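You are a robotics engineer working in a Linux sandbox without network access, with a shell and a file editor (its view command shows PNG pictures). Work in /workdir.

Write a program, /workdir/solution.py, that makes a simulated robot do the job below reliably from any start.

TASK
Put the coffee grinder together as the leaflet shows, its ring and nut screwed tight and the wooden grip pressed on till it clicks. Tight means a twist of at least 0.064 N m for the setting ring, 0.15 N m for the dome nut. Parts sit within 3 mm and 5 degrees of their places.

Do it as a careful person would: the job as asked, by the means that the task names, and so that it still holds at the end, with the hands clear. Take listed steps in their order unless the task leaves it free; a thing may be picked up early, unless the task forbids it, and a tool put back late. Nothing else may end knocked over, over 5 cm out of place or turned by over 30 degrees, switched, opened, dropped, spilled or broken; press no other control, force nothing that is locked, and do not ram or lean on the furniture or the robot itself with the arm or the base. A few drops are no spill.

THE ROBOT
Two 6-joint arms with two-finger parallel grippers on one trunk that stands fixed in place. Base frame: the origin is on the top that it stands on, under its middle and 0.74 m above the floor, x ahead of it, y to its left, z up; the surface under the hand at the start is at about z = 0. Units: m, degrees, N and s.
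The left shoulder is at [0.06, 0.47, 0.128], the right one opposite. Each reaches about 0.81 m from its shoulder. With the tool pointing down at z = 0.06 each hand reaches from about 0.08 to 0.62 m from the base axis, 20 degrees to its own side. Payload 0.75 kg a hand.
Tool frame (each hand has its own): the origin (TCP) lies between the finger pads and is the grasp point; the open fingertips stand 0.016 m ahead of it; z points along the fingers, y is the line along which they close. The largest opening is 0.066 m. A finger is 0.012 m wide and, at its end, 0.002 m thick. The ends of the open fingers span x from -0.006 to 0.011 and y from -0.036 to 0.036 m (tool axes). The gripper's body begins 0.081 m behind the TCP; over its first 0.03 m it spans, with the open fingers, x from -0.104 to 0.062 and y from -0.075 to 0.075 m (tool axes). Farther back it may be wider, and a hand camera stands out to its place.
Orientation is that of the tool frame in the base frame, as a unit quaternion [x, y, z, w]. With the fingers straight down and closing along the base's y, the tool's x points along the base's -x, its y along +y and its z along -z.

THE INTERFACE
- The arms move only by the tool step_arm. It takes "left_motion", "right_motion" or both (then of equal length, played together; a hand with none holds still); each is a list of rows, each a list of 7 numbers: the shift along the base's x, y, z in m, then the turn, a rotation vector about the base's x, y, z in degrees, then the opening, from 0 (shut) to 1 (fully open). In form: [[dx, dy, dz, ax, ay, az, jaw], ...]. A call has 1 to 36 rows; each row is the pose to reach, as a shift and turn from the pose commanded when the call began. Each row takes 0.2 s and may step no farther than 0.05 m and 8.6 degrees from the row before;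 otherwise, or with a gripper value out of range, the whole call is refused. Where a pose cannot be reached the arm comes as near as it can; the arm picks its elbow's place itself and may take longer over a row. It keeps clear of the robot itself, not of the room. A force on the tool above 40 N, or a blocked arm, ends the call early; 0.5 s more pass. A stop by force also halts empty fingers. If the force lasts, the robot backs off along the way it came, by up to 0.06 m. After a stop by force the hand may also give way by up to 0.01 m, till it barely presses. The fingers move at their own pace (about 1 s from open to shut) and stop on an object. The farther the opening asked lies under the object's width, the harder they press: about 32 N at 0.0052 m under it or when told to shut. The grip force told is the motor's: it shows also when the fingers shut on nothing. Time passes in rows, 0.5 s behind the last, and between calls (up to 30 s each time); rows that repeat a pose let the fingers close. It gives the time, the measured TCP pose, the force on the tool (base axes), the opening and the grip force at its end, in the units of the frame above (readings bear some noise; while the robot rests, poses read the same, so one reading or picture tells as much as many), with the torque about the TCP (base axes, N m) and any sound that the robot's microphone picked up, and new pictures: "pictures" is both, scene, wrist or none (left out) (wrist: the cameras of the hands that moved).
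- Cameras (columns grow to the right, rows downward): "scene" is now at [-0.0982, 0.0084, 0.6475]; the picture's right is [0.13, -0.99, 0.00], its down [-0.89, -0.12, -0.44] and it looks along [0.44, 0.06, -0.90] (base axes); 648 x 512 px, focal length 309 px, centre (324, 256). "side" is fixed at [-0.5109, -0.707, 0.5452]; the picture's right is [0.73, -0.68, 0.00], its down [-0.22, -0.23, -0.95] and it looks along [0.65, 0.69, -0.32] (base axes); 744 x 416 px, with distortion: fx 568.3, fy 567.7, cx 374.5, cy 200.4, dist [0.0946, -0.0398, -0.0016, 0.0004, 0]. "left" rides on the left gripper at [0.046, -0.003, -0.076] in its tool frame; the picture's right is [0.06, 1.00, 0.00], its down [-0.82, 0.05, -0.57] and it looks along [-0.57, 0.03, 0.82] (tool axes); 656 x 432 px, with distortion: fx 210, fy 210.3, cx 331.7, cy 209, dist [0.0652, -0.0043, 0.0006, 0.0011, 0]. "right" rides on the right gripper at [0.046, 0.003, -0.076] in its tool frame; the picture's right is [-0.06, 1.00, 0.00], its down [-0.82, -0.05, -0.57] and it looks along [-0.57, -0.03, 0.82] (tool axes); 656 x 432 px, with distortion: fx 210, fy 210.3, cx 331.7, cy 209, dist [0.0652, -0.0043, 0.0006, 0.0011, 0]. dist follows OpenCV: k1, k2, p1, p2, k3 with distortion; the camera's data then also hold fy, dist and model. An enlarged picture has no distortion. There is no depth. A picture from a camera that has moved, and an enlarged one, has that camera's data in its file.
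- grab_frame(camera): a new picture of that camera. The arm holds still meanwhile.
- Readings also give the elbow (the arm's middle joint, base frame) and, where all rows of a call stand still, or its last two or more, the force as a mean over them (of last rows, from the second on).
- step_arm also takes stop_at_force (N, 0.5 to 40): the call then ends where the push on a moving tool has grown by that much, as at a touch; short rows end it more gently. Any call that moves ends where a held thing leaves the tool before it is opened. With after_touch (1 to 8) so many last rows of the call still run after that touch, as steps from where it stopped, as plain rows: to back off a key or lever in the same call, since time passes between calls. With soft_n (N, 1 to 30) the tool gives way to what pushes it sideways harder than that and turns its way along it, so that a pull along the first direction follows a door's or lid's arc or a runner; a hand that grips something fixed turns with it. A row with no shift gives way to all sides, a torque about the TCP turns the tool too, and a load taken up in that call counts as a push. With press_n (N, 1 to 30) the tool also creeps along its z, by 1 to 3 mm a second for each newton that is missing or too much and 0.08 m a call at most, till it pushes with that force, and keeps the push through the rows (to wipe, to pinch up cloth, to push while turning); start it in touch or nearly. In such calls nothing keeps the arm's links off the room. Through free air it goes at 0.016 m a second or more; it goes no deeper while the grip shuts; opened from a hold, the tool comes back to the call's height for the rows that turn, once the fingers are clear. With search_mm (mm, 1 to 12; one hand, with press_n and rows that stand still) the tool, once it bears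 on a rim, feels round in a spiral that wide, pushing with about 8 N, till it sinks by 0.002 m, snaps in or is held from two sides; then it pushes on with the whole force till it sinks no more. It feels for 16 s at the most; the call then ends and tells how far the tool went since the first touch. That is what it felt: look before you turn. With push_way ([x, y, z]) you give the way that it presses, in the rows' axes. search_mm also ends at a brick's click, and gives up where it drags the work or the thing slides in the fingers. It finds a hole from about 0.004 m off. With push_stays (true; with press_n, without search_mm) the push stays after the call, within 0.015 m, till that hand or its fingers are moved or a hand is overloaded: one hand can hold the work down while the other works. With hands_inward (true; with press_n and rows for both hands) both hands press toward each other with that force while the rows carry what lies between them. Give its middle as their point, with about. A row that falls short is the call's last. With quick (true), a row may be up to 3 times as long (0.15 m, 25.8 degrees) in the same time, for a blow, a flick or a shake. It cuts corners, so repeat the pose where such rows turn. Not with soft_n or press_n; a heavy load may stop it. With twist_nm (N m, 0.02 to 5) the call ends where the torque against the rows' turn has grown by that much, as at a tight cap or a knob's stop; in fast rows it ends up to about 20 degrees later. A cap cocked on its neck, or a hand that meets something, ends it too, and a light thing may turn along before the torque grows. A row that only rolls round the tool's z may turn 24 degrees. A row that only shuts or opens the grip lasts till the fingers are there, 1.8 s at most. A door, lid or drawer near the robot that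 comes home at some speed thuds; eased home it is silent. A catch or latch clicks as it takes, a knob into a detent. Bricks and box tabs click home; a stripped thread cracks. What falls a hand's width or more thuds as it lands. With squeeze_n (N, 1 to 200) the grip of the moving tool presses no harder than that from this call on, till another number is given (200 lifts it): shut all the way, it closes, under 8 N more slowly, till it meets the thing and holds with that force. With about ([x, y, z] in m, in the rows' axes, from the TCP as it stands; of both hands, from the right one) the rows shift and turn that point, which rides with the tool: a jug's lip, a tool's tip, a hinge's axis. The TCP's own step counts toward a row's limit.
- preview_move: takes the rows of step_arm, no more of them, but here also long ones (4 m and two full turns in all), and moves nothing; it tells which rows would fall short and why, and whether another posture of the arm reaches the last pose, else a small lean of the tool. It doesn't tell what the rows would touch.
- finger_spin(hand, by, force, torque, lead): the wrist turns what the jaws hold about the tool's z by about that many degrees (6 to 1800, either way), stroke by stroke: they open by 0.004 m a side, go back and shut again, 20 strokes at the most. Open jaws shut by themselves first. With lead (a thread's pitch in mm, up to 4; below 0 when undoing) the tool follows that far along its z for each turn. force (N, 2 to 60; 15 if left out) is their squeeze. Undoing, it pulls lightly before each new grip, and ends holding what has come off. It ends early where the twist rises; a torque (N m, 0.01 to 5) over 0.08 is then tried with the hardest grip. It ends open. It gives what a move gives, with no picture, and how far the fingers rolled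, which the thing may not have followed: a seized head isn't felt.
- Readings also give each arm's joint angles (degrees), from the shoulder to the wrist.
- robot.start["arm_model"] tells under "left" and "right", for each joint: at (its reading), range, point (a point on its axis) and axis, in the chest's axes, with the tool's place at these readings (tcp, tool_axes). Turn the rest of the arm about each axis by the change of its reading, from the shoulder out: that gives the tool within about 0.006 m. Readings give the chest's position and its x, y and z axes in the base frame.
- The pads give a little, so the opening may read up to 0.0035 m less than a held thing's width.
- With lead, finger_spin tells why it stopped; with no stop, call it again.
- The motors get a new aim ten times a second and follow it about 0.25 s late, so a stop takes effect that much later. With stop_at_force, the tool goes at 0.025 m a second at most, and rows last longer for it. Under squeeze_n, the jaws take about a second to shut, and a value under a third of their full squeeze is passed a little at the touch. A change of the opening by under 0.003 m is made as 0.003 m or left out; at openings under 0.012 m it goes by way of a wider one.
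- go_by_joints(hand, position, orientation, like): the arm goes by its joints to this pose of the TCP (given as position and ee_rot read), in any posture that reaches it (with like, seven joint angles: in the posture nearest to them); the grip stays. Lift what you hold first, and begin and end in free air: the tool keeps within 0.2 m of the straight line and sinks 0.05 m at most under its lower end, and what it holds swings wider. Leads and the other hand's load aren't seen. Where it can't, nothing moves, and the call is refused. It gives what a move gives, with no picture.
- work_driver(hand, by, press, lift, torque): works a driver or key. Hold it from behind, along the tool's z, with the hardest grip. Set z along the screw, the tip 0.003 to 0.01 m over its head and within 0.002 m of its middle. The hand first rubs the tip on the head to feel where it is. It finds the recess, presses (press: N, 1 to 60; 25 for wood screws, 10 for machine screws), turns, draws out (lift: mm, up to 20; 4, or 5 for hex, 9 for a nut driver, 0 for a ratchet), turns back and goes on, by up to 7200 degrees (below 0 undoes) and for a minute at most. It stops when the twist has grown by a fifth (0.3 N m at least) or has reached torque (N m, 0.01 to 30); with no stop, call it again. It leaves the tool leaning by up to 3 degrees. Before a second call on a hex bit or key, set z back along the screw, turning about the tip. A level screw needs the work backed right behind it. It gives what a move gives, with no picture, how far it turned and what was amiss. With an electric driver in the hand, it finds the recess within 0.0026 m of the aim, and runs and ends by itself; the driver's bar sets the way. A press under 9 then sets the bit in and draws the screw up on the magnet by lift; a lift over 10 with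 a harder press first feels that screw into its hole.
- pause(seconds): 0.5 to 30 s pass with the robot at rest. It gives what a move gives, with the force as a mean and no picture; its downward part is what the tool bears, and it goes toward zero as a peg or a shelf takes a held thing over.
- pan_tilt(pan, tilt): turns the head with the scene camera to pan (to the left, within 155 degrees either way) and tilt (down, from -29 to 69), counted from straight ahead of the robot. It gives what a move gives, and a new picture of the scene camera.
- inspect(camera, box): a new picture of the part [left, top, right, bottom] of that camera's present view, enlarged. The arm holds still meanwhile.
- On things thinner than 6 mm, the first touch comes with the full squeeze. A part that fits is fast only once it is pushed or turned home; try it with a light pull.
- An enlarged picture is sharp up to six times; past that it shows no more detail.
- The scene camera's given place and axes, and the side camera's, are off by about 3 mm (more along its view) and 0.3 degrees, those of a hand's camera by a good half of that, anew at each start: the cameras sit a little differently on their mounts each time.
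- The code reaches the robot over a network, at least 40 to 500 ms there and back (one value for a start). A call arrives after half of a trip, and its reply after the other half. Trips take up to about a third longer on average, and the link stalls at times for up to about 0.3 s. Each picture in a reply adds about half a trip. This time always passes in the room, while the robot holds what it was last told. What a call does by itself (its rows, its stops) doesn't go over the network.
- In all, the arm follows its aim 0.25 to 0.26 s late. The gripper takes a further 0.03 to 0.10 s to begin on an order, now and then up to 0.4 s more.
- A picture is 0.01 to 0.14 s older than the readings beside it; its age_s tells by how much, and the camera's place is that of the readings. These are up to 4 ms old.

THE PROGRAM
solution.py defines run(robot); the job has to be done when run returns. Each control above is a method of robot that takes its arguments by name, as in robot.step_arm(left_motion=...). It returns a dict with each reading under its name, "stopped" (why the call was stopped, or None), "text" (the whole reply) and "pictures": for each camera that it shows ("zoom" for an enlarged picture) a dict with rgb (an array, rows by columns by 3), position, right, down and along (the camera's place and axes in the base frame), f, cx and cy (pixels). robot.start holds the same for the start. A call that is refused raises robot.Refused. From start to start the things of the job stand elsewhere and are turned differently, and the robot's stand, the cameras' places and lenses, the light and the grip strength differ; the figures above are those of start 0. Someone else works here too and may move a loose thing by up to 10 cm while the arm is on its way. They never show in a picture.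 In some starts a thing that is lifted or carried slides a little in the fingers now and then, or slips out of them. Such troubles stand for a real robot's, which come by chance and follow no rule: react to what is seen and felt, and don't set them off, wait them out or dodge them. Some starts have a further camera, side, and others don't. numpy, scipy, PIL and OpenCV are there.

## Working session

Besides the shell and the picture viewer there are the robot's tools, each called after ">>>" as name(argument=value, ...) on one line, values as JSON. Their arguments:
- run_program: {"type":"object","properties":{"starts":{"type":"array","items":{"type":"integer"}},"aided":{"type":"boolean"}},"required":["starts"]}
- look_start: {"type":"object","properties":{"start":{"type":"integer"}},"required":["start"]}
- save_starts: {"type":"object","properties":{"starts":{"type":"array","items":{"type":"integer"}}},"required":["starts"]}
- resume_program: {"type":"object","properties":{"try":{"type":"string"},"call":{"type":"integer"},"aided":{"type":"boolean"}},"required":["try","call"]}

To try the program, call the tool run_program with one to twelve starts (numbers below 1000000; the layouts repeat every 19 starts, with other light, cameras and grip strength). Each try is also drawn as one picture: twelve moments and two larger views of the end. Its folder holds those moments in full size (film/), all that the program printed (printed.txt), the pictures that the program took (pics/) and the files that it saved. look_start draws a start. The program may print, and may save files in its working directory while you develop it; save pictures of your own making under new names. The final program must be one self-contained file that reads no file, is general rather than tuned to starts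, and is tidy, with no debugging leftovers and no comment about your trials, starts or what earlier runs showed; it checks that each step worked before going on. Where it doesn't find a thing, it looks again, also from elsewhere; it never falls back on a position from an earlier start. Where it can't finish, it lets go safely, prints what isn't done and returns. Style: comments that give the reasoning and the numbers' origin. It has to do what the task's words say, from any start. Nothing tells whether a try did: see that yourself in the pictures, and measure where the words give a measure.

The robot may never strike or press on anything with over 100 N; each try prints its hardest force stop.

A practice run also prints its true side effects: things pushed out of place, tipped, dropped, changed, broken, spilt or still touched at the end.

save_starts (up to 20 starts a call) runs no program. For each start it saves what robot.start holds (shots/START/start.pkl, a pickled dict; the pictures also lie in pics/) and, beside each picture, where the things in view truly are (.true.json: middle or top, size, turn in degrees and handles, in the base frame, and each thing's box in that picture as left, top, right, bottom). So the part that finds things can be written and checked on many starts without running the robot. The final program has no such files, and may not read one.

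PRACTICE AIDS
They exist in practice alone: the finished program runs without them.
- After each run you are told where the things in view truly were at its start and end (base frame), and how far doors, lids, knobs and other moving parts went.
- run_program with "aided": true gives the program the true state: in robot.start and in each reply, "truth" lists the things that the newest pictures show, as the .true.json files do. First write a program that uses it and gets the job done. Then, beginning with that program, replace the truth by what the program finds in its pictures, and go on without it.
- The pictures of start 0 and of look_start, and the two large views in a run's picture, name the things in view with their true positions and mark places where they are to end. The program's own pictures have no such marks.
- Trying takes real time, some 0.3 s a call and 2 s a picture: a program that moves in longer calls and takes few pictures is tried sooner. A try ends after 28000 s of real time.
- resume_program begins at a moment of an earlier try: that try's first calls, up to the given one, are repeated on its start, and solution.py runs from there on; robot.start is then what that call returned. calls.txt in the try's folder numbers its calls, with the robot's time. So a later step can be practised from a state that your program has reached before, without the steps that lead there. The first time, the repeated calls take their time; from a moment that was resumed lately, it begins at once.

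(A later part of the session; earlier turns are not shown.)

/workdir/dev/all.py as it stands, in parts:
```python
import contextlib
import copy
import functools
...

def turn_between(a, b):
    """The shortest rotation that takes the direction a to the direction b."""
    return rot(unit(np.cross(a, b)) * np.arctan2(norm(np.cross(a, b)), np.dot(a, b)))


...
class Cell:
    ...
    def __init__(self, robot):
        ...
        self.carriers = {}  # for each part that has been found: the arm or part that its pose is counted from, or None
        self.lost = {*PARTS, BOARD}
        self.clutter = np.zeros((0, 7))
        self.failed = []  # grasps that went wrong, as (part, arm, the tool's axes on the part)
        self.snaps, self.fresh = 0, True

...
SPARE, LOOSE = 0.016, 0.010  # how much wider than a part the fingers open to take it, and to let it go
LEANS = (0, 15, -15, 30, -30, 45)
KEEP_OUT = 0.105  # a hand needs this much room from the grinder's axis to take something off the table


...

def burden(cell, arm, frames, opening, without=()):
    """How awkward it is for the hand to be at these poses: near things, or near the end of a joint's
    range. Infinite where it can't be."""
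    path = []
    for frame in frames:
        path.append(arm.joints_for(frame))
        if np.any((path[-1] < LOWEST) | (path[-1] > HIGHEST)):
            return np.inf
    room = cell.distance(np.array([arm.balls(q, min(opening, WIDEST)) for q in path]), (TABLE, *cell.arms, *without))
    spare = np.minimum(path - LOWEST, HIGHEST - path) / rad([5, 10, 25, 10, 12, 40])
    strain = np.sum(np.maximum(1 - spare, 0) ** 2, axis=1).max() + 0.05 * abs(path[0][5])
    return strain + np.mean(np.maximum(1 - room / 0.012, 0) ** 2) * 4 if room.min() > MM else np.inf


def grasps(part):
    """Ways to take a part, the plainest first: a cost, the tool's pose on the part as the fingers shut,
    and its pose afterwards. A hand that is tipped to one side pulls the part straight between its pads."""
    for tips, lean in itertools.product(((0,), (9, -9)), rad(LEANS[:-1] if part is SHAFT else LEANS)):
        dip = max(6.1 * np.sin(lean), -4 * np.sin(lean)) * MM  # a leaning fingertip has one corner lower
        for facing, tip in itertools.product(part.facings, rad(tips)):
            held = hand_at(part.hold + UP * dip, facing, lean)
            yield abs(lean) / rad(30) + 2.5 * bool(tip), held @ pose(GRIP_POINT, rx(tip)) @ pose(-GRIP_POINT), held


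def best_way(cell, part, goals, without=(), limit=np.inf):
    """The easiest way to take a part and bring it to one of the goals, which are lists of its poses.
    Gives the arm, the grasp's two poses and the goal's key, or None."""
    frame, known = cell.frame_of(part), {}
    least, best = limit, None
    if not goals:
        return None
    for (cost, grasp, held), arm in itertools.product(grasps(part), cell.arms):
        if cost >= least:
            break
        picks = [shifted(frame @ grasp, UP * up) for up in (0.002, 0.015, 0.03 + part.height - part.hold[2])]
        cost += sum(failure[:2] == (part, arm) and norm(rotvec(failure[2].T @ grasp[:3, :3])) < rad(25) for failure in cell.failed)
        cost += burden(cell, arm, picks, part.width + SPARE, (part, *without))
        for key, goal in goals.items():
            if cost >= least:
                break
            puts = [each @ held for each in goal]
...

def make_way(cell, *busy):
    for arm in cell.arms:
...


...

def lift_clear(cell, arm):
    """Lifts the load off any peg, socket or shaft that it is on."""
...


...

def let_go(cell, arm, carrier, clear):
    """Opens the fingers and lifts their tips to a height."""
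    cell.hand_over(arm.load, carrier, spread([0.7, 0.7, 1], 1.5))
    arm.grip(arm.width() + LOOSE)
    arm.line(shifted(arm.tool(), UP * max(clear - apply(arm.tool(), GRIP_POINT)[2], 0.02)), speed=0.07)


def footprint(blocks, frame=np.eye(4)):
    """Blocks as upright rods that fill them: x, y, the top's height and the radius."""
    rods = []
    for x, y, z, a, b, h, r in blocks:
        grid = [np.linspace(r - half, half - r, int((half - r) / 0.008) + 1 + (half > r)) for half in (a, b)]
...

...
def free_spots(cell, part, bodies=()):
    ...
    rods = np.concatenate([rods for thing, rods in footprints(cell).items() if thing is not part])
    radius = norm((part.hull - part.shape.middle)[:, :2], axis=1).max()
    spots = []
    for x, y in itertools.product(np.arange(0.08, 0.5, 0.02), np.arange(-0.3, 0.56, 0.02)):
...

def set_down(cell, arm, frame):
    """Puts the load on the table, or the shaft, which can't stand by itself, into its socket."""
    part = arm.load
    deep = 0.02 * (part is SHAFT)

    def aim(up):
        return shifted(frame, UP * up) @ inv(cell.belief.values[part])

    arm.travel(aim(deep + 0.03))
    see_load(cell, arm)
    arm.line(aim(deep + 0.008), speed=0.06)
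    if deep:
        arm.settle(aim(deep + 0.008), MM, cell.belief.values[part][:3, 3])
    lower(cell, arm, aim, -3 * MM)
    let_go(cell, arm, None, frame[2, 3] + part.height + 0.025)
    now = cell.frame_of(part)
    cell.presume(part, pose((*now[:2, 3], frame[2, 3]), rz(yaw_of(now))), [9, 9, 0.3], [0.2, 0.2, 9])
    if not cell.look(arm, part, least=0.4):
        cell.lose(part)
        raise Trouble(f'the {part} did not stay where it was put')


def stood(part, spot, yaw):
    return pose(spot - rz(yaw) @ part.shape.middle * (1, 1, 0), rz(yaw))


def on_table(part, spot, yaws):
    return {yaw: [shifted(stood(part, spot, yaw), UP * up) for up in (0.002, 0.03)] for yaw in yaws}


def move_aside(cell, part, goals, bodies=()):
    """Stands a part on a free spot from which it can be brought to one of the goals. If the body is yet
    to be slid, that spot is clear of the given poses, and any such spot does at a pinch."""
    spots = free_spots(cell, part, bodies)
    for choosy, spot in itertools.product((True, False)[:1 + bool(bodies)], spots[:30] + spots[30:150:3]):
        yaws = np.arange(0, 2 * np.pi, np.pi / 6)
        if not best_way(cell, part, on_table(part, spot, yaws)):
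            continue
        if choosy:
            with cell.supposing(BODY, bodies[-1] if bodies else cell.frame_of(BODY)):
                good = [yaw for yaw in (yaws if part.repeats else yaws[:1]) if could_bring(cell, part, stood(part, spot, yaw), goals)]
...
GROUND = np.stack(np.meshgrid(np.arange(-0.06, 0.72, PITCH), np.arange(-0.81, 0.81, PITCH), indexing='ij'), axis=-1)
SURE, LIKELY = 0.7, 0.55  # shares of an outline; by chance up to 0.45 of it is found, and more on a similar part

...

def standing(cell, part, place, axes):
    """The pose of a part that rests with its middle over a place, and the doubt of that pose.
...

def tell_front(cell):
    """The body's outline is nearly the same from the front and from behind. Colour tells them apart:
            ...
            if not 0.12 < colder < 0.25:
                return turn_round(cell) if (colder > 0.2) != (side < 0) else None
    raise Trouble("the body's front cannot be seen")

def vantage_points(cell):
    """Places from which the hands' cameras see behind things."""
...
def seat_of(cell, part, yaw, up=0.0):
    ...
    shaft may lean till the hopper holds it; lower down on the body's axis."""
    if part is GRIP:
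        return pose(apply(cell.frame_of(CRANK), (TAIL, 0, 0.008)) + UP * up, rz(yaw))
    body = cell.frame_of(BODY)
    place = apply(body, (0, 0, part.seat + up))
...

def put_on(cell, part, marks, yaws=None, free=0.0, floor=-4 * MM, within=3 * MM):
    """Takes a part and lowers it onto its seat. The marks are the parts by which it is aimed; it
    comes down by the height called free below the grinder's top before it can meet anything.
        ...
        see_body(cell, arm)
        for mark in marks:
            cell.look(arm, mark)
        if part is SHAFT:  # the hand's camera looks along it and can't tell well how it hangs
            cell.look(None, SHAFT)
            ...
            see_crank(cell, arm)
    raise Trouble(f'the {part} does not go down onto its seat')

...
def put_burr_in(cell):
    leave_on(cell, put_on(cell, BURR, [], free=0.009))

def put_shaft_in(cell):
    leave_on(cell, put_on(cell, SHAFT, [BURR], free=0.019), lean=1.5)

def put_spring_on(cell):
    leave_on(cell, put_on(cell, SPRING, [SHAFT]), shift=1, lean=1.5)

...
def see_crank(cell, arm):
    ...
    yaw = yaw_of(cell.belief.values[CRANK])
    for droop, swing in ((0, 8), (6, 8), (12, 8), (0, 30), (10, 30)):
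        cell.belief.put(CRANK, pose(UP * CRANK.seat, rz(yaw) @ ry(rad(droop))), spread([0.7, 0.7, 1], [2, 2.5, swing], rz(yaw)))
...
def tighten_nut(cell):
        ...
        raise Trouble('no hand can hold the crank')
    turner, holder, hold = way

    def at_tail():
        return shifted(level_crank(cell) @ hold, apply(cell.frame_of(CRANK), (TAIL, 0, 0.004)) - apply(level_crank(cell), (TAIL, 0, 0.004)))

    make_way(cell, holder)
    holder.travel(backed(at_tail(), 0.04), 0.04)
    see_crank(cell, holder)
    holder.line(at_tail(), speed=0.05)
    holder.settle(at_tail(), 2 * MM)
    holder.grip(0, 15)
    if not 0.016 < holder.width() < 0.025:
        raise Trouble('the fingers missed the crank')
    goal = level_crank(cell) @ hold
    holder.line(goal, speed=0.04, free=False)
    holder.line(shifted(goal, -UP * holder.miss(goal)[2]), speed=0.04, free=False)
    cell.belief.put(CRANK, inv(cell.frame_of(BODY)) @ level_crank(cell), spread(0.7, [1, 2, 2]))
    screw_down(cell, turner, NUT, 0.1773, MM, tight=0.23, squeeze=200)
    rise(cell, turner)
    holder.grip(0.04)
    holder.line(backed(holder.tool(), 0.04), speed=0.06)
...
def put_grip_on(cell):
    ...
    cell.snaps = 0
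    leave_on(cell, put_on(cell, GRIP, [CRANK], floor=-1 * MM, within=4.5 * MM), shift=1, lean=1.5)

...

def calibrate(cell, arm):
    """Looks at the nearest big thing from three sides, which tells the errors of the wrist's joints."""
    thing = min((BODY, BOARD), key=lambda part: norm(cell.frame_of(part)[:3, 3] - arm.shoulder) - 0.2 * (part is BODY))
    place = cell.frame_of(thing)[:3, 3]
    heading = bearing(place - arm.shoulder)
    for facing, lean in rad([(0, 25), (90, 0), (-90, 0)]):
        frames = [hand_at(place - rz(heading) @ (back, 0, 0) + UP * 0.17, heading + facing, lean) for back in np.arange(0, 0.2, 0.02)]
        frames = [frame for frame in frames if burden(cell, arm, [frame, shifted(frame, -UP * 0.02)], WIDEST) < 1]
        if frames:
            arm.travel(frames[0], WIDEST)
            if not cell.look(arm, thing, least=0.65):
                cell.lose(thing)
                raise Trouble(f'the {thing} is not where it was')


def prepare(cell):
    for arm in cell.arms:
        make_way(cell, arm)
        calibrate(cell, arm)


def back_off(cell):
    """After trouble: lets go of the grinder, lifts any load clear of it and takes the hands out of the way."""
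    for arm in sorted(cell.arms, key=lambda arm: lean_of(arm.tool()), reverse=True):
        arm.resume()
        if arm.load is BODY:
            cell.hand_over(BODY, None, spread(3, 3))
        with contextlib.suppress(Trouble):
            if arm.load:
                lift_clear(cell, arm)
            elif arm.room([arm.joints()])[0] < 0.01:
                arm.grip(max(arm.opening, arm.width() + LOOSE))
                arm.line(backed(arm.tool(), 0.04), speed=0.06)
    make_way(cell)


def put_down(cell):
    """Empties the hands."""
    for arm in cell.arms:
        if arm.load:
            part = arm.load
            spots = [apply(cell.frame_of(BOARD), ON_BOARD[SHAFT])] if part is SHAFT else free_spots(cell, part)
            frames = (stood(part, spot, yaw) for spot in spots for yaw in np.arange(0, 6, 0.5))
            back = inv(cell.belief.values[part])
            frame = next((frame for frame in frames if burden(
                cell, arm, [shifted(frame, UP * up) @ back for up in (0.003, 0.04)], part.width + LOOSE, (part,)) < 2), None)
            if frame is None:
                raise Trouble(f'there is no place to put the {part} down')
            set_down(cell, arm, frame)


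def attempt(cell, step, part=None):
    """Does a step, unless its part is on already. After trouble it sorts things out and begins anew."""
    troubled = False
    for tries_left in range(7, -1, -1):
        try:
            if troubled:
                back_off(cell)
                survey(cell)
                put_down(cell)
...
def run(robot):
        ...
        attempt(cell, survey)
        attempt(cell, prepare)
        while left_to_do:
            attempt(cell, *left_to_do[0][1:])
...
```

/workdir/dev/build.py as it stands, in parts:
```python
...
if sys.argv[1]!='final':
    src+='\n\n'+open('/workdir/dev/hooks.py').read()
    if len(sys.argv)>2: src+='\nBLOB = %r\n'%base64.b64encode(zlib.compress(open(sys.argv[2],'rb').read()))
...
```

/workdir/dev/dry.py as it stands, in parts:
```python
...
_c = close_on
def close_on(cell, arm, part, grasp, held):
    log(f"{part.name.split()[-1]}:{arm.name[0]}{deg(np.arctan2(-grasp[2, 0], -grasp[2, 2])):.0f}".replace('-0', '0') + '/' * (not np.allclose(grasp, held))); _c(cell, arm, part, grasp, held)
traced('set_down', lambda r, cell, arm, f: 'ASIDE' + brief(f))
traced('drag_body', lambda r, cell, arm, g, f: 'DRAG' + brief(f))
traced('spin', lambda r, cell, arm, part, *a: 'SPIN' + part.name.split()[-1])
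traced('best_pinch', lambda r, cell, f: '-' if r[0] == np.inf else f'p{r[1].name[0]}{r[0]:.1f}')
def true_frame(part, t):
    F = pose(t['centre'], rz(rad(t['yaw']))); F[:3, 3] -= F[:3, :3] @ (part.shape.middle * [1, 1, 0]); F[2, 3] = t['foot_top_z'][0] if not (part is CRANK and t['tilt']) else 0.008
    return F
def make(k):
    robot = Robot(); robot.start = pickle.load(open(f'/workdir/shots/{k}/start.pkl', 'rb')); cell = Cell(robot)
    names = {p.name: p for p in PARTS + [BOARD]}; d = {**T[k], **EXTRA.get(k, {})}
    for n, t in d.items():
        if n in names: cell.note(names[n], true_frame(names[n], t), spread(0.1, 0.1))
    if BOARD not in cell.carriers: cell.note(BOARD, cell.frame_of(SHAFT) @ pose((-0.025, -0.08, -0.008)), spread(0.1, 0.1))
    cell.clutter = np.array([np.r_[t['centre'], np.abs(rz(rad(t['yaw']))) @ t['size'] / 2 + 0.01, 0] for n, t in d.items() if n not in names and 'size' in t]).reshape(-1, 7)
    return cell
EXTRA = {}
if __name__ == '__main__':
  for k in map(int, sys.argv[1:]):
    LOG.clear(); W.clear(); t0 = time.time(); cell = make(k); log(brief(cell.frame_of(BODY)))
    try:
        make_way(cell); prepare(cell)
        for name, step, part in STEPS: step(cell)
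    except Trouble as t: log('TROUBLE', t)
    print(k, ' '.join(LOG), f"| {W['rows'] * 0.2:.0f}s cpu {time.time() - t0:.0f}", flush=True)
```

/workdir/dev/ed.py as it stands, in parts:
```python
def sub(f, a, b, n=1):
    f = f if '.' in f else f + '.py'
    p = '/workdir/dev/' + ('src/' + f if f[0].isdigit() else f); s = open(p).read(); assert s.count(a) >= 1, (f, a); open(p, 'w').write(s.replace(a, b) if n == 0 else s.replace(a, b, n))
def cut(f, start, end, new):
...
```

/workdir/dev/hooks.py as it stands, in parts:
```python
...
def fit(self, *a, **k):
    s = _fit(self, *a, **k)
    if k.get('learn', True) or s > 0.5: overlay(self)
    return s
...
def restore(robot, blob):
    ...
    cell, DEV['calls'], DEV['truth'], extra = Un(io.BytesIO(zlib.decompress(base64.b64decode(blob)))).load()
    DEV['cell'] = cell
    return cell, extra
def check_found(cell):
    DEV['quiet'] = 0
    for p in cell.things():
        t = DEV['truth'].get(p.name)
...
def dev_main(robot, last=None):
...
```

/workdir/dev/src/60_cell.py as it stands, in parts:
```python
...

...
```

```bash
cd /workdir/dev; cat > /tmp/e2.py <<'EOF'
import sys; sys.path.insert(0,'/workdir/dev')
from ed import *
sub('10_geo', '''def turn_between(a, b):
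    """The shortest rotation that takes the direction a to the direction b."""
    return rot(unit(np.cross(a, b)) * np.arctan2(norm(np.cross(a, b)), np.dot(a, b)))
''', '''def is_upright(frame):
    return lean_of(frame) < rad(30)
''')
sub('60_cell', '''        self.lost, self.upset = {*PARTS, BOARD}, set()  # what has to be found, and what may have fallen over
''', '''        self.lost = {*PARTS, BOARD}
        self.upset = {}  # for each part that went astray, and so may have fallen over: its last pose
''')
sub('60_cell', 'self.upset.add(part)', 'self.upset[part] = self.frame_of(part)')

# hands
cut('70_hands', 'def burden(', 'def make_way(', '''def burden(cell, arm, frames, opening, without=()):
    """How awkward it is for the hand to be at these poses: near things, or near the end of a joint's
    range. Infinite where it can't be. Only the fingertips may come right down to the table."""
    path = []
    for frame in frames:
        path.append(arm.joints_for(frame))
        if np.any((path[-1] < LOWEST) | (path[-1] > HIGHEST)):
            return np.inf
    balls = np.array([arm.balls(q, min(opening, WIDEST)) for q in path])
    if np.min(balls[..., 2] - 1.25 * balls[..., 3]) < -MM:
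        return np.inf
    room = cell.distance(balls, (TABLE, *cell.arms, *without))
    spare = np.minimum(path - LOWEST, HIGHEST - path) / rad([5, 10, 25, 10, 12, 40])
    strain = np.sum(np.maximum(1 - spare, 0) ** 2, axis=1).max() + 0.05 * abs(path[0][5])
    return strain + np.mean(np.maximum(1 - room / 0.012, 0) ** 2) * 4 if room.min() > MM else np.inf


def is_handy(frame, slope=0.15):
    """Whether the hand points down within 60 degrees, with its fingers closing about level."""
    return frame[2, 2] < -0.49 and abs(frame[2, 1]) < slope


def dip(lean):
    """A leaning fingertip has one corner lower."""
    return max(6.1 * np.sin(lean), -4 * np.sin(lean)) * MM


def grasps(part):
    """Ways to take a part, the plainest first: a cost, the tool's pose on the part as the fingers shut,
    and its pose afterwards. A hand that is tipped to one side pulls the part straight between its pads."""
    for tips, lean in itertools.product(((0,), (9, -9)), rad(LEANS[:-1] if part is SHAFT else LEANS)):
        for facing, tip in itertools.product(part.facings, rad(tips)):
            held = hand_at(part.hold + UP * dip(lean), facing, lean)
            yield abs(lean) / rad(30) + 2.5 * bool(tip), held @ pose(GRIP_POINT, rx(tip)) @ pose(-GRIP_POINT), held


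def fallen_grasps(part, frame):
    """The same for a part that has fallen over. The hand comes from its top end or from its foot. Square to
    its axis the fingers reach 3 mm deeper, or they would have it by their very tips; the hopper has no room for that."""
    options = []
    for lean in rad(np.arange(-180, 180, 7.5)):
        point, facings = np.r_[part.hold[:2], max(part.hold[2], 3 * MM + dip(lean))], part.facings
        if part.foot and np.cos(lean) < 0:
            point[2], _, facings = part.foot
        if len(facings) > 8:
            facings = rad(ALL_ROUND) + bearing(frame[2])
        for facing in facings if part is not HOPPER or abs(np.cos(lean)) > 0.49 else ():
            held = backed(hand_at(point, facing, lean), -3 * MM * np.sin(lean) ** 4)
            tool = frame @ held
            if is_handy(tool, 0.6):
                options.append((np.arccos(-tool[2, 2]) / rad(45) + 8 * abs(tool[2, 1]), held, held))
    return sorted(options, key=lambda option: option[0])


def way_out(frame, grasp):
    """The direction in which an open hand leaves a part: up from one that stands, else back along the fingers."""
    return UP if is_upright(frame) else -(frame @ grasp)[:3, 2]


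def best_way(cell, part, goals, without=(), limit=np.inf):
    """The easiest way to take a part and bring it to one of the goals, which are lists of its poses.
    Gives the arm, the grasp's two poses and the goal's key, or None."""
    frame, known = cell.frame_of(part), {}
    least, best = limit, None
    for (cost, grasp, held), arm in itertools.product(grasps(part) if is_upright(frame) else fallen_grasps(part, frame), cell.arms):
        if cost >= least:
            break
        keys = [key for key, goal in goals.items() if is_handy(goal[0] @ held)]
        picks = [shifted(frame @ grasp, way_out(frame, grasp) * up) for up in (0.002, 0.015, 0.03 + part.height - part.hold[2])]
        cost += sum(failure[:2] == (part, arm) and norm(rotvec(failure[2].T @ grasp[:3, :3])) < rad(25) for failure in cell.failed)
        cost += burden(cell, arm, picks, part.width_at(grasp) + SPARE, (part, *without)) if keys else np.inf
        for key in keys:
            if cost >= least:
                break
            puts = [each @ held for each in goals[key]]
            same = (arm, *np.round(puts[0].ravel(), 3))  # a round part comes to the same pose in many ways
            if same not in known:
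                known[same] = burden(cell, arm, puts, part.width_at(grasp) + LOOSE, (part, *without))
            if cost + known[same] < least:
                least, best = cost + known[same], (arm, (grasp, held), key)
    return best


''')
cut('70_hands', 'def close_on(', 'def lift_clear(', '''def close_on(cell, arm, part, grasp, held):
    """Comes down on a part, looking twice on the way, and shuts the fingers."""
    def aim(up):
        return shifted(cell.frame_of(part) @ grasp, out * up)

    width, out = part.width_at(grasp), way_out(cell.frame_of(part), grasp)
    above = max(np.max((apply(cell.frame_of(part), part.hull) - apply(aim(0), GRIP_POINT)) @ out), 0.01)
    make_way(cell, arm)
    cell.failed.append((part, arm, grasp[:3, :3]))  # should the part be needed again, another grasp is tried first
    arm.travel(aim(above + 0.03), width + SPARE)
    cell.belief.loosen(part, spread([1.5, 1.5, 0], [0, 0, 2 if part is BODY else 7]), part.shape.middle)
    for up in (above + 0.008, 2 * MM):
        if not cell.look(arm, part, least=0.4):
            cell.lose(part)
            raise Trouble(f'the {part} is not where it was')
        if not arm.line(aim(up), speed=0.06):
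            raise Trouble(f'the {arm} met something over the {part}')
    arm.settle(aim(0), 1.5 * MM, height=1.2 * MM)
    arm.grip(0)
    if abs(arm.width() - width + 1.5 * MM) > 5 * MM:
        arm.grip(width + SPARE)
        arm.line(aim(above + 0.03))
        cell.lose(part)
        raise Trouble(f'the fingers missed the {part}')
    cell.hand_over(part, arm, spread([1, 1, 0.7], [2, 2, 4]))
    cell.belief.loosen(part, spread(0, [deg(norm(gap(grasp, held)[3:])), 0, 0]), part.hold)
    cell.presume(part, inv(held), [9, 0.4, 9], [1.5, 9, 9])  # the fingers centre what they take


def see_load(cell, arm):
    """Sees how the part lies in the hand. It may have slid, swung between the pads and rolled about its own axis."""
    part = arm.load
    for shift, turn in ((1.3, [0.7, 2.5, 1.5]), (3, [1, 7, 6])):
        frame = cell.belief.values[part]
        cell.belief.loosen(part, spread([shift, 0.2, shift], turn) + spread(0, [0, 0, 4], frame), apply(inv(frame), GRIP_POINT))
        if cell.look(arm, part, least=0.4):
            return True
    return False


''')
cut('70_hands', 'def let_go(', 'def footprint(', '''def let_go(cell, arm, carrier, clear):
    """Opens the fingers and lifts their tips to a height."""
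    part = arm.load
    cell.hand_over(part, carrier, spread([0.7, 0.7, 1], 1.5))
    arm.grip(arm.width() + LOOSE)
    if not is_upright(cell.frame_of(part)):
        arm.line(backed(arm.tool(), 0.025), speed=0.05)
    arm.line(shifted(arm.tool(), UP * max(clear - apply(arm.tool(), GRIP_POINT)[2], 0.02)), speed=0.07)


''')
sub('70_hands', '''    radius = norm((part.hull - part.shape.middle)[:, :2], axis=1).max()
''', '''    radius = norm(((part.hull - part.shape.middle) @ cell.frame_of(part)[:3, :3].T)[:, :2], axis=1).max()
''')
cut('70_hands', 'def set_down(', None, '''def set_down(cell, arm, frame):
    """Puts the load on the table, or the shaft, which can't stand by itself, into its socket."""
    part = arm.load
    deep = 0.02 * (part is SHAFT and is_upright(frame))

    def aim(up):
        return shifted(cell.frame_of(BOARD) @ on_board if deep else frame, UP * up) @ inv(cell.belief.values[part])

    on_board = inv(cell.frame_of(BOARD)) @ frame if deep else None
    arm.travel(aim(deep + 0.03))
    see_load(cell, arm)
    if deep:
        cell.look(arm, BOARD)
    arm.line(aim(deep + 0.008), speed=0.06)
    if deep:
        arm.settle(aim(deep + 0.008), MM, cell.belief.values[part][:3, 3])
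    lower(cell, arm, aim, -3 * MM)
    let_go(cell, arm, None, apply(frame, part.hull)[:, 2].max() + 0.025)
    now = cell.frame_of(part)
    if is_upright(frame):
        cell.presume(part, pose((*now[:2, 3], frame[2, 3]), rz(yaw_of(now))), [9, 9, 0.3], [0.2, 0.2, 9])
    else:  # it may roll
        cell.belief.loosen(part, spread([4, 4, 1], [4, 4, 8]) + spread(0, [0, 0, 15], now), part.shape.middle)
    if not cell.look(arm, part, least=0.4 if is_upright(frame) else 0.6):
        cell.lose(part)
        raise Trouble(f'the {part} did not stay where it was put')


def resting(part, spot, axes):
    """The pose of a part that rests with its middle over a spot."""
    return pose(spot - axes @ part.shape.middle * (1, 1, 0) - UP * np.min(part.shape.corners @ axes[2]), axes)


def on_table(part, spot, yaws=YAWS, tilt=0):
    """Goals for setting a part down. Their keys are the yaw and, for a part on its side, how it is rolled."""
    frames = {(yaw, roll): resting(part, spot, rz(yaw) @ ry(tilt) @ rz(roll)) for yaw in yaws for roll in (rad(ALL_ROUND) if tilt else [0])}
    return {key: [shifted(frame, UP * up) for up in (0.002, 0.03)] for key, frame in frames.items()}


def bring_to(cell, part, goals):
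    """Sets a part down at one of the goals on the table. Tells whether there was a way."""
    way = best_way(cell, part, goals)
    if way:
        arm, grasp, key = way
        take(cell, arm, part, grasp)
        set_down(cell, arm, shifted(goals[key][0], -UP * 0.002))
    return bool(way)


def could_bring(cell, part, frame, goals):
    with cell.supposing(part, frame):
        return best_way(cell, part, goals, limit=4) is not None


def move_aside(cell, part, goals, bodies=()):
    """Stands a part on a free spot from which it can be brought to one of the goals. If the body is yet
    to be slid, that spot is clear of the given poses, and any such spot does at a pinch."""
    spots = free_spots(cell, part, bodies)
    for choosy, spot in itertools.product((True, False)[:1 + bool(bodies)], spots[:30] + spots[30:150:3]):
        yaws = YAWS
        if choosy and best_way(cell, part, on_table(part, spot)):
            with cell.supposing(BODY, bodies[-1] if bodies else cell.frame_of(BODY)):
                good = [yaw for yaw in (YAWS if part.repeats else YAWS[:1]) if could_bring(cell, part, resting(part, spot, rz(yaw)), goals)]
            yaws = YAWS if good and not part.repeats else good
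        if bring_to(cell, part, on_table(part, spot, yaws)):
            return
    raise Trouble(f'neither hand can move the {part}')


def turn_up(cell, part, goals=None):
    """At the table a hand can turn a fallen part by a good right angle. If that doesn't bring it onto its foot,
    it is laid on its side, pointing so that the next move can stand it up or bring it to one of the goals."""
    spots = free_spots(cell, part)
    tilts = [tilt for tilt in part.tilts[part is SHAFT:] if 0 <= tilt < rad(100)]
    for tilt, spot in itertools.product(tilts, spots[:6] + spots[6:200:6]):
        yaws = YAWS
        if tilt and best_way(cell, part, on_table(part, spot, YAWS, tilt)):
            yaws = [yaw for yaw in YAWS if could_bring(cell, part, resting(part, spot, rz(yaw) @ ry(tilt)), goals or on_table(part, spot))]
        if bring_to(cell, part, on_table(part, spot, yaws, tilt)):
            return
    raise Trouble(f'neither hand can stand the {part} up')


def fetch(cell, part, goals):
    """Takes a part so that it can be brought to one of the goals, by way of the table if need be.
    Gives the arm and the goal's key."""
    for _ in range(3):
        way = best_way(cell, part, goals)
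        if way:
            take(cell, way[0], part, way[1])
            return way[0], way[2]
        (move_aside if is_upright(cell.frame_of(part)) else turn_up)(cell, part, goals)
    raise Trouble(f'neither hand can bring the {part} to its place')
''')
sub('70_hands', 'LEANS = (0, 15, -15, 30, -30, 45)\n', 'LEANS = (0, 15, -15, 30, -30, 45)\nYAWS = rad(np.arange(0, 360, 30))\n')

# finder
sub('75_find', 'SURE, LIKELY = 0.7, 0.55', 'SURE, LIKELY = 0.78, 0.55')
cut('75_find', 'def standing(', 'def tell_front(', '''Guess = collections.namedtuple('Guess', 'evidence share part frame doubt fitted')


def standing(cell, part, place, axes):
    """The pose of a part that rests with its middle over a place, and the doubt of that pose.
    On the board or across its edge it may lie higher, and aslant. On its side it may be rolled any way."""
    frame = resting(part, place * (1, 1, 0), axes)
    rolled = spread(0, [0, 0, 45 * (part.repeats > 1 and not is_upright(frame))], axes)
    if BOARD in cell.things() and block_distance(apply(inv(cell.frame_of(BOARD)) @ frame, part.hull) * (1, 1, 0), BOARD.blocks[:1]).min() < MM:
        return shifted(frame, UP * 0.008), spread([4, 4, 5], [8, 8, 6]) + rolled
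    return frame, spread([3, 3, 0.3], [0.15, 0.15, 6]) if is_upright(frame) else spread([3, 3, 1], [3, 3, 6]) + rolled


def home(cell, part):
    """A special pose that a lost part may have, and its doubt: on its seat if it was last over that, or its own on the board."""
    if part in cell.upset and part in PARTS[2:] and {*PARTS[:PARTS.index(part)]} <= {BODY, *cell.mounted()} and BODY not in cell.lost:
        seat = seat_of(cell, part, 0, 2 * MM)[:3, 3]
        if norm((cell.upset[part][:3, 3] - seat)[:2]) < 0.04:
            return pose(seat, rz(yaw_of(cell.upset[part]))), spread([1.5, 1.5, 3], [3, 3, 15])
    if part in ON_BOARD and BOARD in cell.things():
        return cell.frame_of(BOARD) @ pose(ON_BOARD[part]), spread([1.5, 1.5, 0.3], [0.7, 0.7, 15])
    return None


def try_out(cell, arm, picture, part, frame, doubt):
    """Each edge that is found adds to the evidence for a pose, and each missing one takes from it.
    The share of the outline that is found counts for less if the part is mostly hidden."""
    cell.note(part, frame, doubt)
    score, fitted = cell.fit(arm, picture, part, least=np.inf)
    points, shown = cell.in_sight(arm, picture, part)
    cell.lost.add(part)
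    return Guess(points * (score - LIKELY), score * min(1, 2 * shown), part, frame, doubt, fitted)


def inside_another(cell, part, frame):
    core = apply(frame, part.shape.middle + 0.6 * (part.hull - part.shape.middle))
    return any(np.mean(block_distance(apply(inv(cell.frame_of(other)), core), other.blocks[1:5] if other is BOARD else other.blocks) < 0) > 0.2
               for other in cell.things())


def guess_home(cell, arm, part):
    """With no search there are fewer chance fits, so a smaller share will do."""
    expected = home(cell, part)
    picture = expected and cell.picture(arm, apply(expected[0], part.hull), 0.01)
    guess = picture and try_out(cell, arm, picture, part, *expected)
    return guess and guess._replace(share=guess.share + 0.2)


def guess_near(cell, arm, part, spot):
    """The best pose for a part near a spot, or None."""
    stances = part.stances if part in cell.upset else part.stances[:1]
    radii = [0.008 + 0.3 * norm(np.ptp(part.hull @ stance.T, axis=0)[:2]) for stance in stances]
    picture = cell.picture(arm, spot[None], part.shape.reach + max(radii))
    if picture is None:
        return None
    eye, tried = cell.eye(arm, picture)(cell.belief.values), []

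    def on_ray(point, axes):
        ray, height = point - eye[:3, 3], apply(standing(cell, part, spot, axes)[0], part.shape.middle)[2]
        return standing(cell, part, eye[:3, 3] + ray * (height - eye[2, 3]) / ray[2], axes)

    for stance, radius in zip(stances, radii):
        repeats = part.repeats if abs(stance[2, 2]) > 0.99 else 1
        yaws = np.arange(0, 2 * np.pi / repeats, min(rad(15), 0.008 / part.shape.reach)) if repeats else [0]
        found = [eye @ frame for _, frame in search(picture, part.shape, [inv(eye) @ on_ray(spot, rz(yaw) @ stance)[0] for yaw in yaws], radius)]
        poses = [on_ray(apply(frame, part.shape.middle), rz(turn) @ frame[:3, :3])
                 for frame in found[:3 if repeats else 2] for turn in (0, np.pi)[:1 + (repeats == 1)]]
        if part is CRANK:  # across the board's edge or its rails, it slopes
            poses += [(nudged(frame, np.r_[0, 0, 0.005, frame[:3, 1] * slope], apply(frame, part.shape.middle)), doubt)
                      for frame, doubt in poses[:2] if is_upright(frame) and frame[2, 3] > 0.005 for slope in rad([-14, 14])]
        tried += [try_out(cell, arm, picture, part, *each) for each in poses if not inside_another(cell, part, each[0])]
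    return max((guess for guess in tried if not inside_another(cell, part, guess.fitted)), key=lambda guess: guess.evidence, default=None)


def accept(cell, arm, guess):
    part = guess.part
    cell.note(part, guess.frame, guess.doubt)
    if part is BODY and BODY in cell.upset and cell.upset[BODY][:3, 0] @ guess.frame[:3, 0] < 0:
        turn_round(cell, BODY)
    if not cell.look(arm, part, least=0.35):
        cell.lost.add(part)
    elif guess.frame[2, 3] > 0.05 and (cell.frame_of(part) - seat_of(cell, part, 0))[2, 3] < 2.5 * MM:
        cell.hand_over(part, BODY, spread(0, 0))


def look_for_lost(view):
    """Notes the parts that are plainly seen; these leave fewer places for the others. How a small part has
    fallen can't be told from afar. Gives the places that call for a closer look, the likeliest first."""
    cell, arm, hints = view.cell, view.arm, []
    for count, part in itertools.product((3, 7), LOOKS):
        if part not in cell.lost:
            continue
        big = part in (BODY, BOARD)
        least = SURE if big or part not in cell.upset else np.inf
        near = (guess_near(cell, arm, part, spot) for spot in view.spots(part, count))
        guesses = []
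        for guess in filter(None, itertools.chain([guess_home(cell, arm, part)], near)):
            guesses.append(guess)
            if guess.share > min(least, 0.9):
                break
        guesses.sort(key=lambda guess: -guess.share)
        if guesses and guesses[0].share > (LIKELY if big and count > 3 else least):
            accept(cell, arm, guesses[0])
        elif not big and count > 3:
            hints += [(guess.share, part, apply(guess.fitted, part.shape.middle)) for guess in guesses[:3]]
    return [hint[1:] for hint in sorted(hints, key=lambda hint: -hint[0])]


def look_closely(cell, place):
    """Brings a hand's camera to where it sees a place from near by and aslant, and notes the lost part that is there."""
    marks, options = place + 0.015 * np.array([(1, 0, 0), (-1, 0, 0), (0, 1, 0), (0, -1, 0)]), [(np.inf, None, None)]
    backs = {thing: inv(cell.frame_of(thing)) for thing in cell.things()}
    for arm, height, facing, lean in itertools.product(cell.arms, (0.07, 0.14, 0.22), YAWS, rad([0, 30])):
        frame = hand_at(place + rz(facing) @ (-0.7 * height, 0, height), facing, lean)
        cost = burden(cell, arm, [frame, shifted(frame, -UP * 0.02)], WIDEST)
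        if cost < np.inf and not arm.load:
            hidden = [thing.shape.hides(apply(back @ frame, CAMERA_PLACE[arm.name]), apply(back, marks)) for thing, back in backs.items()]
            options.append((cost + 12 * height + 4 * np.mean(np.any(hidden, axis=0)), arm, frame))
    _, arm, frame = min(options, key=lambda option: option[0])
    if arm:
        make_way(cell, arm)
        arm.travel(frame, WIDEST)
        guesses = []
        for part in sorted(cell.lost - {BODY, BOARD}, key=PARTS.index):
            at_home = home(cell, part) and norm((home(cell, part)[0][:3, 3] - place)[:2]) < 0.02
            guesses += [at_home and guess_home(cell, arm, part), place[2] < 0.08 and guess_near(cell, arm, part, place)]
        best = max(filter(None, guesses), key=lambda guess: guess.share, default=None)
        if best and best.share > CLOSE:
            accept(cell, arm, best)


def turn_round(cell, thing):
    cell.belief.derive(thing, lambda values: values[thing] @ pose(axes=rz(np.pi)))


''')
sub('75_find', 'return turn_round(cell) if', 'return turn_round(cell, BODY) if')
sub('75_find', '''SURE, LIKELY = 0.78, 0.55  # shares of an outline; by chance up to 0.45 of it is found, and more on a similar part''',
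 '''# Shares of an outline that count as a find from afar, from near by, and for a big thing. By chance up to
# 0.45 of it is found, and from afar up to 0.75 on a thing of similar shape.
SURE, CLOSE, LIKELY = 0.78, 0.6, 0.55''')
cut('75_find', 'def vantage_points(', None, '''def calibrate(cell, arm):
    """Looks at the nearest big thing from three sides, which tells the errors of the wrist's joints.
    From afar that thing may have been taken for standing the other way round."""
    thing = min({BODY, BOARD} - cell.lost, key=lambda part: norm(cell.frame_of(part)[:3, 3] - arm.shoulder) - 0.2 * (part is BODY))
    place = cell.frame_of(thing)[:3, 3]
    heading = bearing(place - arm.shoulder)

    def is_seen():
        for least in (0.75, 0.75, 0.6, 0.6):
            if cell.look(arm, thing, least):
                return True
            turn_round(cell, thing)
        return False

    seen = []
    for facing, lean in rad([(0, 25), (90, 0), (-90, 0)]):
        frames = [hand_at(place - rz(heading) @ (back, 0, 0) + UP * 0.17, heading + facing, lean) for back in np.arange(0, 0.2, 0.02)]
        frames = [frame for frame in frames if burden(cell, arm, [frame, shifted(frame, -UP * 0.02)], WIDEST) < 1]
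        if frames:
            make_way(cell, arm)
            arm.travel(frames[0], WIDEST)
            seen.append(is_seen())
    if seen and not any(seen):
        cell.lose(thing)
        raise Trouble(f'the {thing} is not where it was')
    arm.calibrated = True


def vantage_points(cell):
    """Places from which the hands' cameras see behind things."""
    for (heading, turn), arm in itertools.product(((20, 90), (55, -90), (40, 0), (0, 60), (70, 0), (65, 90)), cell.arms):
        heading = arm.side * rad(heading)
        frame = hand_at(arm.shoulder + rz(heading) @ (0.4, 0, 0.13), heading + arm.side * rad(turn))
        if not arm.load and burden(cell, arm, [frame, shifted(frame, -UP * 0.02)], WIDEST) < 2:
            yield arm, frame


def still_there(cell, part):
    """A part that the head can't see well is taken to be where it was; a hand looks before it takes it."""
    least = 0.6 if part in (BODY, BOARD) else 0.4
    cell.belief.loosen(part, spread([1, 1, 0], [0, 0, 1]), part.shape.middle)
    picture = cell.picture(None, apply(cell.frame_of(part), part.hull), 0.008)
    return not picture or cell.in_sight(None, picture, part)[1] < 0.5 or cell.fit(None, picture, part, least)[0] >= least


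def survey(cell):
    """Checks that all loose things are where they were, and looks for those that are missing: with the
    head, then from near by at each likely place, then from one vantage point after another."""
    make_way(cell)
    cell.head = Picture(cell.call('pan_tilt', pan=14, tilt=58)['pictures']['scene']).pose  # the whole table is in view
    for part in cell.things():
        if cell.carriers[part] is None and not still_there(cell, part):
            cell.lose(part)
    if CRANK in cell.mounted() and BODY not in cell.lost:
        with contextlib.suppress(Trouble):
            see_crank(cell, None)
    view, tour, looked_at = Overview(cell, None), vantage_points(cell), []
    hints = look_for_lost(view) + [(part, apply(frame, part.shape.middle) * (1, 1, 0) + UP * 0.01) for part, frame in cell.upset.items() if part is not BODY]
    while True:
        cell.clutter = view.clutter()
        for arm in cell.arms:
            if not arm.calibrated and {BODY, BOARD} - cell.lost:
                calibrate(cell, arm)
        missing = cell.lost - {BOARD}
        if not missing:
            return
        hints = [(part, place) for part, place in hints if part in missing and all(norm(place - other) > 0.015 for other in looked_at)]
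        if hints and len(looked_at) < 20:
            looked_at.append(hints[0][1])
            with contextlib.suppress(Trouble):
                look_closely(cell, looked_at[-1])
            continue
        arm, frame = next(tour, (None, None))
        if not arm:
            cell.upset = {part: np.eye(4) for part in missing - {BODY}} | cell.upset
            raise Trouble(f'the {" and the ".join(map(str, missing))} cannot be found')
        make_way(cell, arm)
        arm.travel(frame, WIDEST)
        hints = look_for_lost(Overview(cell, arm))
''')
sub('10_geo', 'import contextlib\n', 'import collections\nimport contextlib\n')

# steps
sub('80_steps', '''        for mark in marks:
            cell.look(arm, mark)
''', '''        if mark:
            see_crank(cell, arm) if mark is CRANK else cell.look(arm, mark)
''')
sub('80_steps', '''        if part is GRIP:
            see_crank(cell, arm)
    raise Trouble(f'the {part} does not go down''', '''    raise Trouble(f'the {part} does not go down''')
sub('80_steps', 'def put_on(cell, part, marks,', 'def put_on(cell, part, mark=None,')
sub('80_steps', 'The marks are the parts by which it is aimed', 'The mark is the part by which it is aimed')
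sub('80_steps', 'BURR, [], free', 'BURR, free')
sub('80_steps', ', [BURR]', ', BURR'); sub('80_steps', ', [SHAFT]', ', SHAFT', 0); sub('80_steps', 'GRIP, [CRANK]', 'GRIP, CRANK')
sub('80_steps', '(0, 30), (10, 30)):', '(0, 30), (10, 30), (0, 90)):')
cut('80_steps', '''    turner, holder, hold = way

    def at_tail''', '''    cell.belief.put(CRANK, inv(cell.frame_of(BODY)) @ level_crank(cell), spread(0.7''', '''    turner, holder, hold = way
    planned = level_crank(cell)

    def at_tail(crank):
        return shifted(planned @ hold, apply(crank, (TAIL, 0, 0.004)) - apply(planned, (TAIL, 0, 0.004)))

    make_way(cell, holder)
    holder.travel(backed(at_tail(cell.frame_of(CRANK)), 0.04), 0.04)
    see_crank(cell, holder)
    if norm(gap(planned, level_crank(cell))[3:]) > rad(15):
        raise Trouble('the crank has swung round')
    holder.line(at_tail(cell.frame_of(CRANK)), speed=0.05)
    holder.settle(at_tail(cell.frame_of(CRANK)), 2 * MM)
    holder.grip(0, 15)
    if not 0.016 < holder.width() < 0.025:
        raise Trouble('the fingers missed the crank')
    goal = at_tail(level_crank(cell))
    holder.line(goal, speed=0.04, free=False)
    holder.line(shifted(goal, -UP * holder.miss(goal)[2]), speed=0.04, free=False)
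''')
sub('80_steps', 'tight=0.23', 'tight=0.27')

# run
cut('90_run', 'def calibrate(', 'def back_off(', '')
cut('90_run', 'def put_down(', 'def attempt(', '''def put_down(cell):
    """Empties the hands, standing each part on its foot if the grasp allows."""
    for arm in cell.arms:
        part = arm.load
        if part:
            back, spots = inv(cell.belief.values[part]), free_spots(cell, part)[:200:2]
            socket = [apply(cell.frame_of(BOARD), ON_BOARD[SHAFT])] if BOARD in cell.things() else []
            goals = (goal for tilt in part.tilts for spot in (socket if part is SHAFT and not tilt else spots)
                     for goal in on_table(part, spot, YAWS, tilt).values() if is_handy(goal[0] @ back, 0.3))
            goal = next((goal for goal in goals if burden(cell, arm, [each @ back for each in goal], arm.width() + LOOSE, (part,)) < 2), None)
            if goal is None:
                raise Trouble(f'there is no place to put the {part} down')
            set_down(cell, arm, shifted(goal[0], -UP * 0.002))


def stand_up(cell):
    """Brings what has fallen over back onto its foot. The shaft is taken as it lies."""
    for part, _ in itertools.product(cell.things(), range(4)):
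        if part is not SHAFT and not is_upright(cell.frame_of(part)):
            turn_up(cell, part)


''')
sub('90_run', '''                put_down(cell)
            return''', '''                put_down(cell)
                stand_up(cell)
            return''')
sub('90_run', "        attempt(cell, prepare)\n", "")
sub('90_run', "range(7, -1, -1)", "range(9, -1, -1)")

# hooks
sub('hooks.py', '''    s = _fit(self, *a, **k)
    if k.get('learn', True) or s > 0.5: overlay(self)''', '''    s = _fit(self, *a, **k)
    if k.get('least', 0) < 9 or s[0] > 0.62: overlay(self)''')
sub('hooks.py', "[('survey', survey, None), ('prepare', prepare, None)]", "[('survey', survey, None), ('prepare', lambda cell: None, None)]")
sub('hooks.py', "    DEV['cell'] = cell\n    return cell, extra", "    DEV['cell'] = cell\n    if not hasattr(cell, 'upset'):\n        cell.upset = {}\n        for a in cell.arms: a.calibrated = True\n    return cell, extra")
sub('hooks.py', "traced('move_aside');", "traced('look_closely', before=lambda cell, place: log('   place', (place * 1000).round(0), cell.lost)); traced('accept', before=lambda cell, arm, g: log('   accept', g.part, round(g.share, 2), round(g.evidence), 'tilt', round(deg(lean_of(g.frame)))), after=lambda r, cell, arm, g: tell(cell, g.part)); traced('turn_up'); traced('calibrate'); traced('move_aside');")
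EOF
python3 /tmp/e2.py; grep -n "turn_between\|stood(" src/*.py *.py | head; cat dry.py; cat ft.py; cat build.py
```

```text
all.py:97:def turn_between(a, b):
all.py:1329:def stood(part, spot, yaw):
all.py:1334:    return {yaw: [shifted(stood(part, spot, yaw), UP * up) for up in (0.002, 0.03)] for yaw in yaws}
all.py:1347:                good = [yaw for yaw in (yaws if part.repeats else yaws[:1]) if could_bring(cell, part, stood(part, spot, yaw), goals)]
all.py:1353:            return set_down(cell, arm, stood(part, spot, yaw))
all.py:2264:            frames = (stood(part, spot, yaw) for spot in spots for yaw in np.arange(0, 6, 0.5))
col.py:15:    pic.pose = pic.pose @ pose(axes=turn_between(unit(e[:3, 3]), unit(fr[:3, 3])).T)
geo.py:89:def turn_between(a, b):
# kinematic dry run of the plan on the true layouts:  dry.py k...
import sys, glob, pickle, time
src = '\n\n'.join(open(f).read() for f in sorted(glob.glob('/workdir/dev/src/*.py')))
exec(compile(src, 'all.py', 'exec')); open('all.py', 'w').write(src)
from lay import T
np.set_printoptions(precision=1, suppress=True, linewidth=200)
class Robot:
    class Refused(Exception): pass
LOG = []
def log(*a): LOG.append(' '.join(str(x) for x in a))
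def setq(arm, q):
    f = arm.links(q)[1]; r = arm.cell.readings
    r[arm.name + '_position'] = f[:3, 3]; r[arm.name + '_ee_rot'] = Rotation.from_matrix(f[:3, :3]).as_quat(); arm.command = f
W = {}
def follow(self, path, free=True, **k):
    q = path[-1]; cell = self.cell
    if self.load and self.load not in (BODY, DRAWER):
        f = self.tool(q) @ cell.belief.values[self.load]
        floor = self.load.seat if norm((f - cell.frame_of(BODY))[:2, 3]) < (0.01 if self.load is not GRIP else 0.09) else 0
        if f[2, 3] < floor: q = self.joints_for(shifted(self.tool(q), UP * (floor - f[2, 3])))
    if free and len(path) > 3 and sys._getframe(1).f_code.co_name == 'travel':
        r = self.room(path).min()
        if r < 0.004: log(f'[tight {r * 1000:.0f} {sys._getframe(2).f_code.co_name}]')
    setq(self, q); W['rows'] = W.get('rows', 0) + len(path) + 5
    if self.opening > 0: cell.readings[self.name + '_grip_width'] = self.opening
    return True
def grip(self, opening, squeeze=200):
    self.opening = opening = min(opening, WIDEST); f = sys._getframe(1).f_locals
    if 'pinch' in f: self.cell.snaps = 1
    self.cell.readings[self.name + '_grip_width'] = opening or (f['part'].width if 'part' in f else 0.021)
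Arm.follow, Arm.grip, Arm.resume = follow, grip, lambda self: None
Arm.send = lambda self, frames, **k: setq(self, self.solve(frames[-1])) or True
Cell.look = lambda *a, **k: True
tell_front = lambda cell: None
def see_crank(cell, arm): cell.belief.put(CRANK, pose(UP * CRANK.seat, rz(yaw_of(cell.belief.values[CRANK]))), spread(1, 1))
def wind(arm, tight):
    cell = arm.cell; p = NUT if NUT in cell.mounted() else RING; cell.belief.values[p][2, 3] -= 0.002
    return True
def traced(name, text):
    f = globals()[name]
    def g(*a, **k):
        t = time.time(); r = f(*a, **k); log(text(r, *a, **k)) ; return r
    globals()[name] = g
def brief(f): return f"({f[0, 3]:.2f},{f[1, 3]:.2f},{deg(yaw_of(f)):.0f})"
_c = close_on
def close_on(cell, arm, part, grasp, held):
    log(f"{part.name.split()[-1]}:{arm.name[0]}{deg(np.arctan2(-grasp[2, 0], -grasp[2, 2])):.0f}".replace('-0', '0') + '/' * (not np.allclose(grasp, held))); _c(cell, arm, part, grasp, held)
traced('set_down', lambda r, cell, arm, f: 'ASIDE' + brief(f))
traced('drag_body', lambda r, cell, arm, g, f: 'DRAG' + brief(f))
traced('spin', lambda r, cell, arm, part, *a: 'SPIN' + part.name.split()[-1])
traced('best_pinch', lambda r, cell, f: '-' if r[0] == np.inf else f'p{r[1].name[0]}{r[0]:.1f}')
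def true_frame(part, t):
    F = pose(t['centre'], rz(rad(t['yaw']))); F[:3, 3] -= F[:3, :3] @ (part.shape.middle * [1, 1, 0]); F[2, 3] = t['foot_top_z'][0] if not (part is CRANK and t['tilt']) else 0.008
    return F
def make(k):
    robot = Robot(); robot.start = pickle.load(open(f'/workdir/shots/{k}/start.pkl', 'rb')); cell = Cell(robot)
    names = {p.name: p for p in PARTS + [BOARD]}; d = {**T[k], **EXTRA.get(k, {})}
    for n, t in d.items():
        if n in names: cell.note(names[n], true_frame(names[n], t), spread(0.1, 0.1))
    if BOARD not in cell.carriers: cell.note(BOARD, cell.frame_of(SHAFT) @ pose((-0.025, -0.08, -0.008)), spread(0.1, 0.1))
    cell.clutter = np.array([np.r_[t['centre'], np.abs(rz(rad(t['yaw']))) @ t['size'] / 2 + 0.01, 0] for n, t in d.items() if n not in names and 'size' in t]).reshape(-1, 7)
    return cell
EXTRA = {}
if __name__ == '__main__':
  for k in map(int, sys.argv[1:]):
    LOG.clear(); W.clear(); t0 = time.time(); cell = make(k); log(brief(cell.frame_of(BODY)))
    try:
        make_way(cell); prepare(cell)
        for name, step, part in STEPS: step(cell)
    except Trouble as t: log('TROUBLE', t)
    print(k, ' '.join(LOG), f"| {W['rows'] * 0.2:.0f}s cpu {time.time() - t0:.0f}", flush=True)
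# offline finder test on the mosaics
import dry, mos, sys
from dry import *
REAL = {}
exec(compile(open('all.py').read(), 'all.py', 'exec'), REAL)
class Fake:
    class Refused(Exception): pass
    def __init__(s, k): s.d = mos.load(k); s.start = {**s.d['start'], **s.d['readings']}; s.n = 0
    def pan_tilt(s, **k): return {'text': '', 'pictures': {'scene': s.d['base']}}
    grab_frame = pan_tilt
    def inspect(s, camera, box):
        s.n += 1; b = s.d['base']; l, t, r, u = box; z = 648 / (r - l); crop = s.d['big'][4 * t:4 * u, 4 * l:4 * r]
        h = int(round((u - t) * z)); rgb = cv2.resize(crop, (648, h), interpolation=cv2.INTER_AREA if z < 4 else cv2.INTER_CUBIC); zy = h / (u - t)
        return {'text': '', 'pictures': {'zoom': {**b, 'rgb': rgb, 'f': b['f'] * z, 'fy': b['f'] * zy, 'cx': (b['cx'] - l) * z, 'cy': (b['cy'] - t) * zy}}}
def found(k, verbose=False):
    G = REAL; robot = Fake(k); cell = G['Cell'](robot); G['make_way'] = lambda *a: None; G['vantage_points'] = lambda c: []
    notes = {}; _g = G.setdefault('_guesses', G['guesses'])
    def guesses(view, part, count):
        cell.view = view
        for g in _g(view, part, count): notes.setdefault(part.name, []).append(round(g[0], 2)); yield g
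    G['guesses'] = guesses; t0 = time.time()
    try: G['survey'](cell)
    except G['Trouble'] as t: print(t)
    s = []
    for p in G['LOOKS']:
        t = robot.d['truth'].get(p.name); e = ''
        if t and p in cell.things():
            f = cell.frame_of(p); F = true_frame(p, t); F[2, 3] = t['foot_top_z'][0]; d = (f - F)[:3, 3] * 1000; dy = deg(wrap(yaw_of(f) - yaw_of(F), 2 * np.pi / p.repeats)) if p.repeats else 0
            if norm(d) > 9 or abs(dy) > 4: e = f'!!{d.round(0)}{dy:.0f}'
        s.append(f"{p.name.split()[-1][:4]}{'/'.join(f'{x * 100:.0f}' for x in notes.get(p.name, []))}{e}")
    if verbose: print(k, ' '.join(s), f'| {robot.n} pics {time.time() - t0:.0f}s {len(cell.clutter)} blocks', flush=True)
    return cell
if __name__ == '__main__':
    ims = []
    for k in map(int, sys.argv[1:]) if sys.argv[1:] else mos.KS:
        cell = found(k, True); im = np.zeros((330, 660, 3), np.uint8)
        P = lambda x, y: (int(330 - y * 400), int(300 - x * 400))
        for b in cell.clutter: cv2.rectangle(im, P(b[0] - b[3], b[1] - b[4]), P(b[0] + b[3], b[1] + b[4]), (int(b[5] * 1700), 40, 40), -1)
        for p in cell.things(): cv2.polylines(im, [cv2.convexHull(np.array([P(*q[:2]) for q in apply(cell.frame_of(p), p.hull)]))], True, (0, 255, 0))
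        ims.append(im)
    from data import sheet
    sheet(ims, '/workdir/pics/a.png', 3, (500, 250))
import sys,glob,base64,zlib
# build.py [experiment.py] [checkpoint.pkl]   |  build.py final
src='\n\n'.join(open(f).read().strip('\n')+'\n' for f in sorted(glob.glob('/workdir/dev/src/*.py')))
if sys.argv[1]!='final':
    src+='\n\n'+open('/workdir/dev/hooks.py').read()
    if len(sys.argv)>2: src+='\nBLOB = %r\n'%base64.b64encode(zlib.compress(open(sys.argv[2],'rb').read()))
    else: src+='\nBLOB = None\n'
    src+='\n'+open(sys.argv[1]).read()
compile(src,'solution.py','exec'); open('/workdir/solution.py','w').write(src); print(src.count('\n'),'lines')
```

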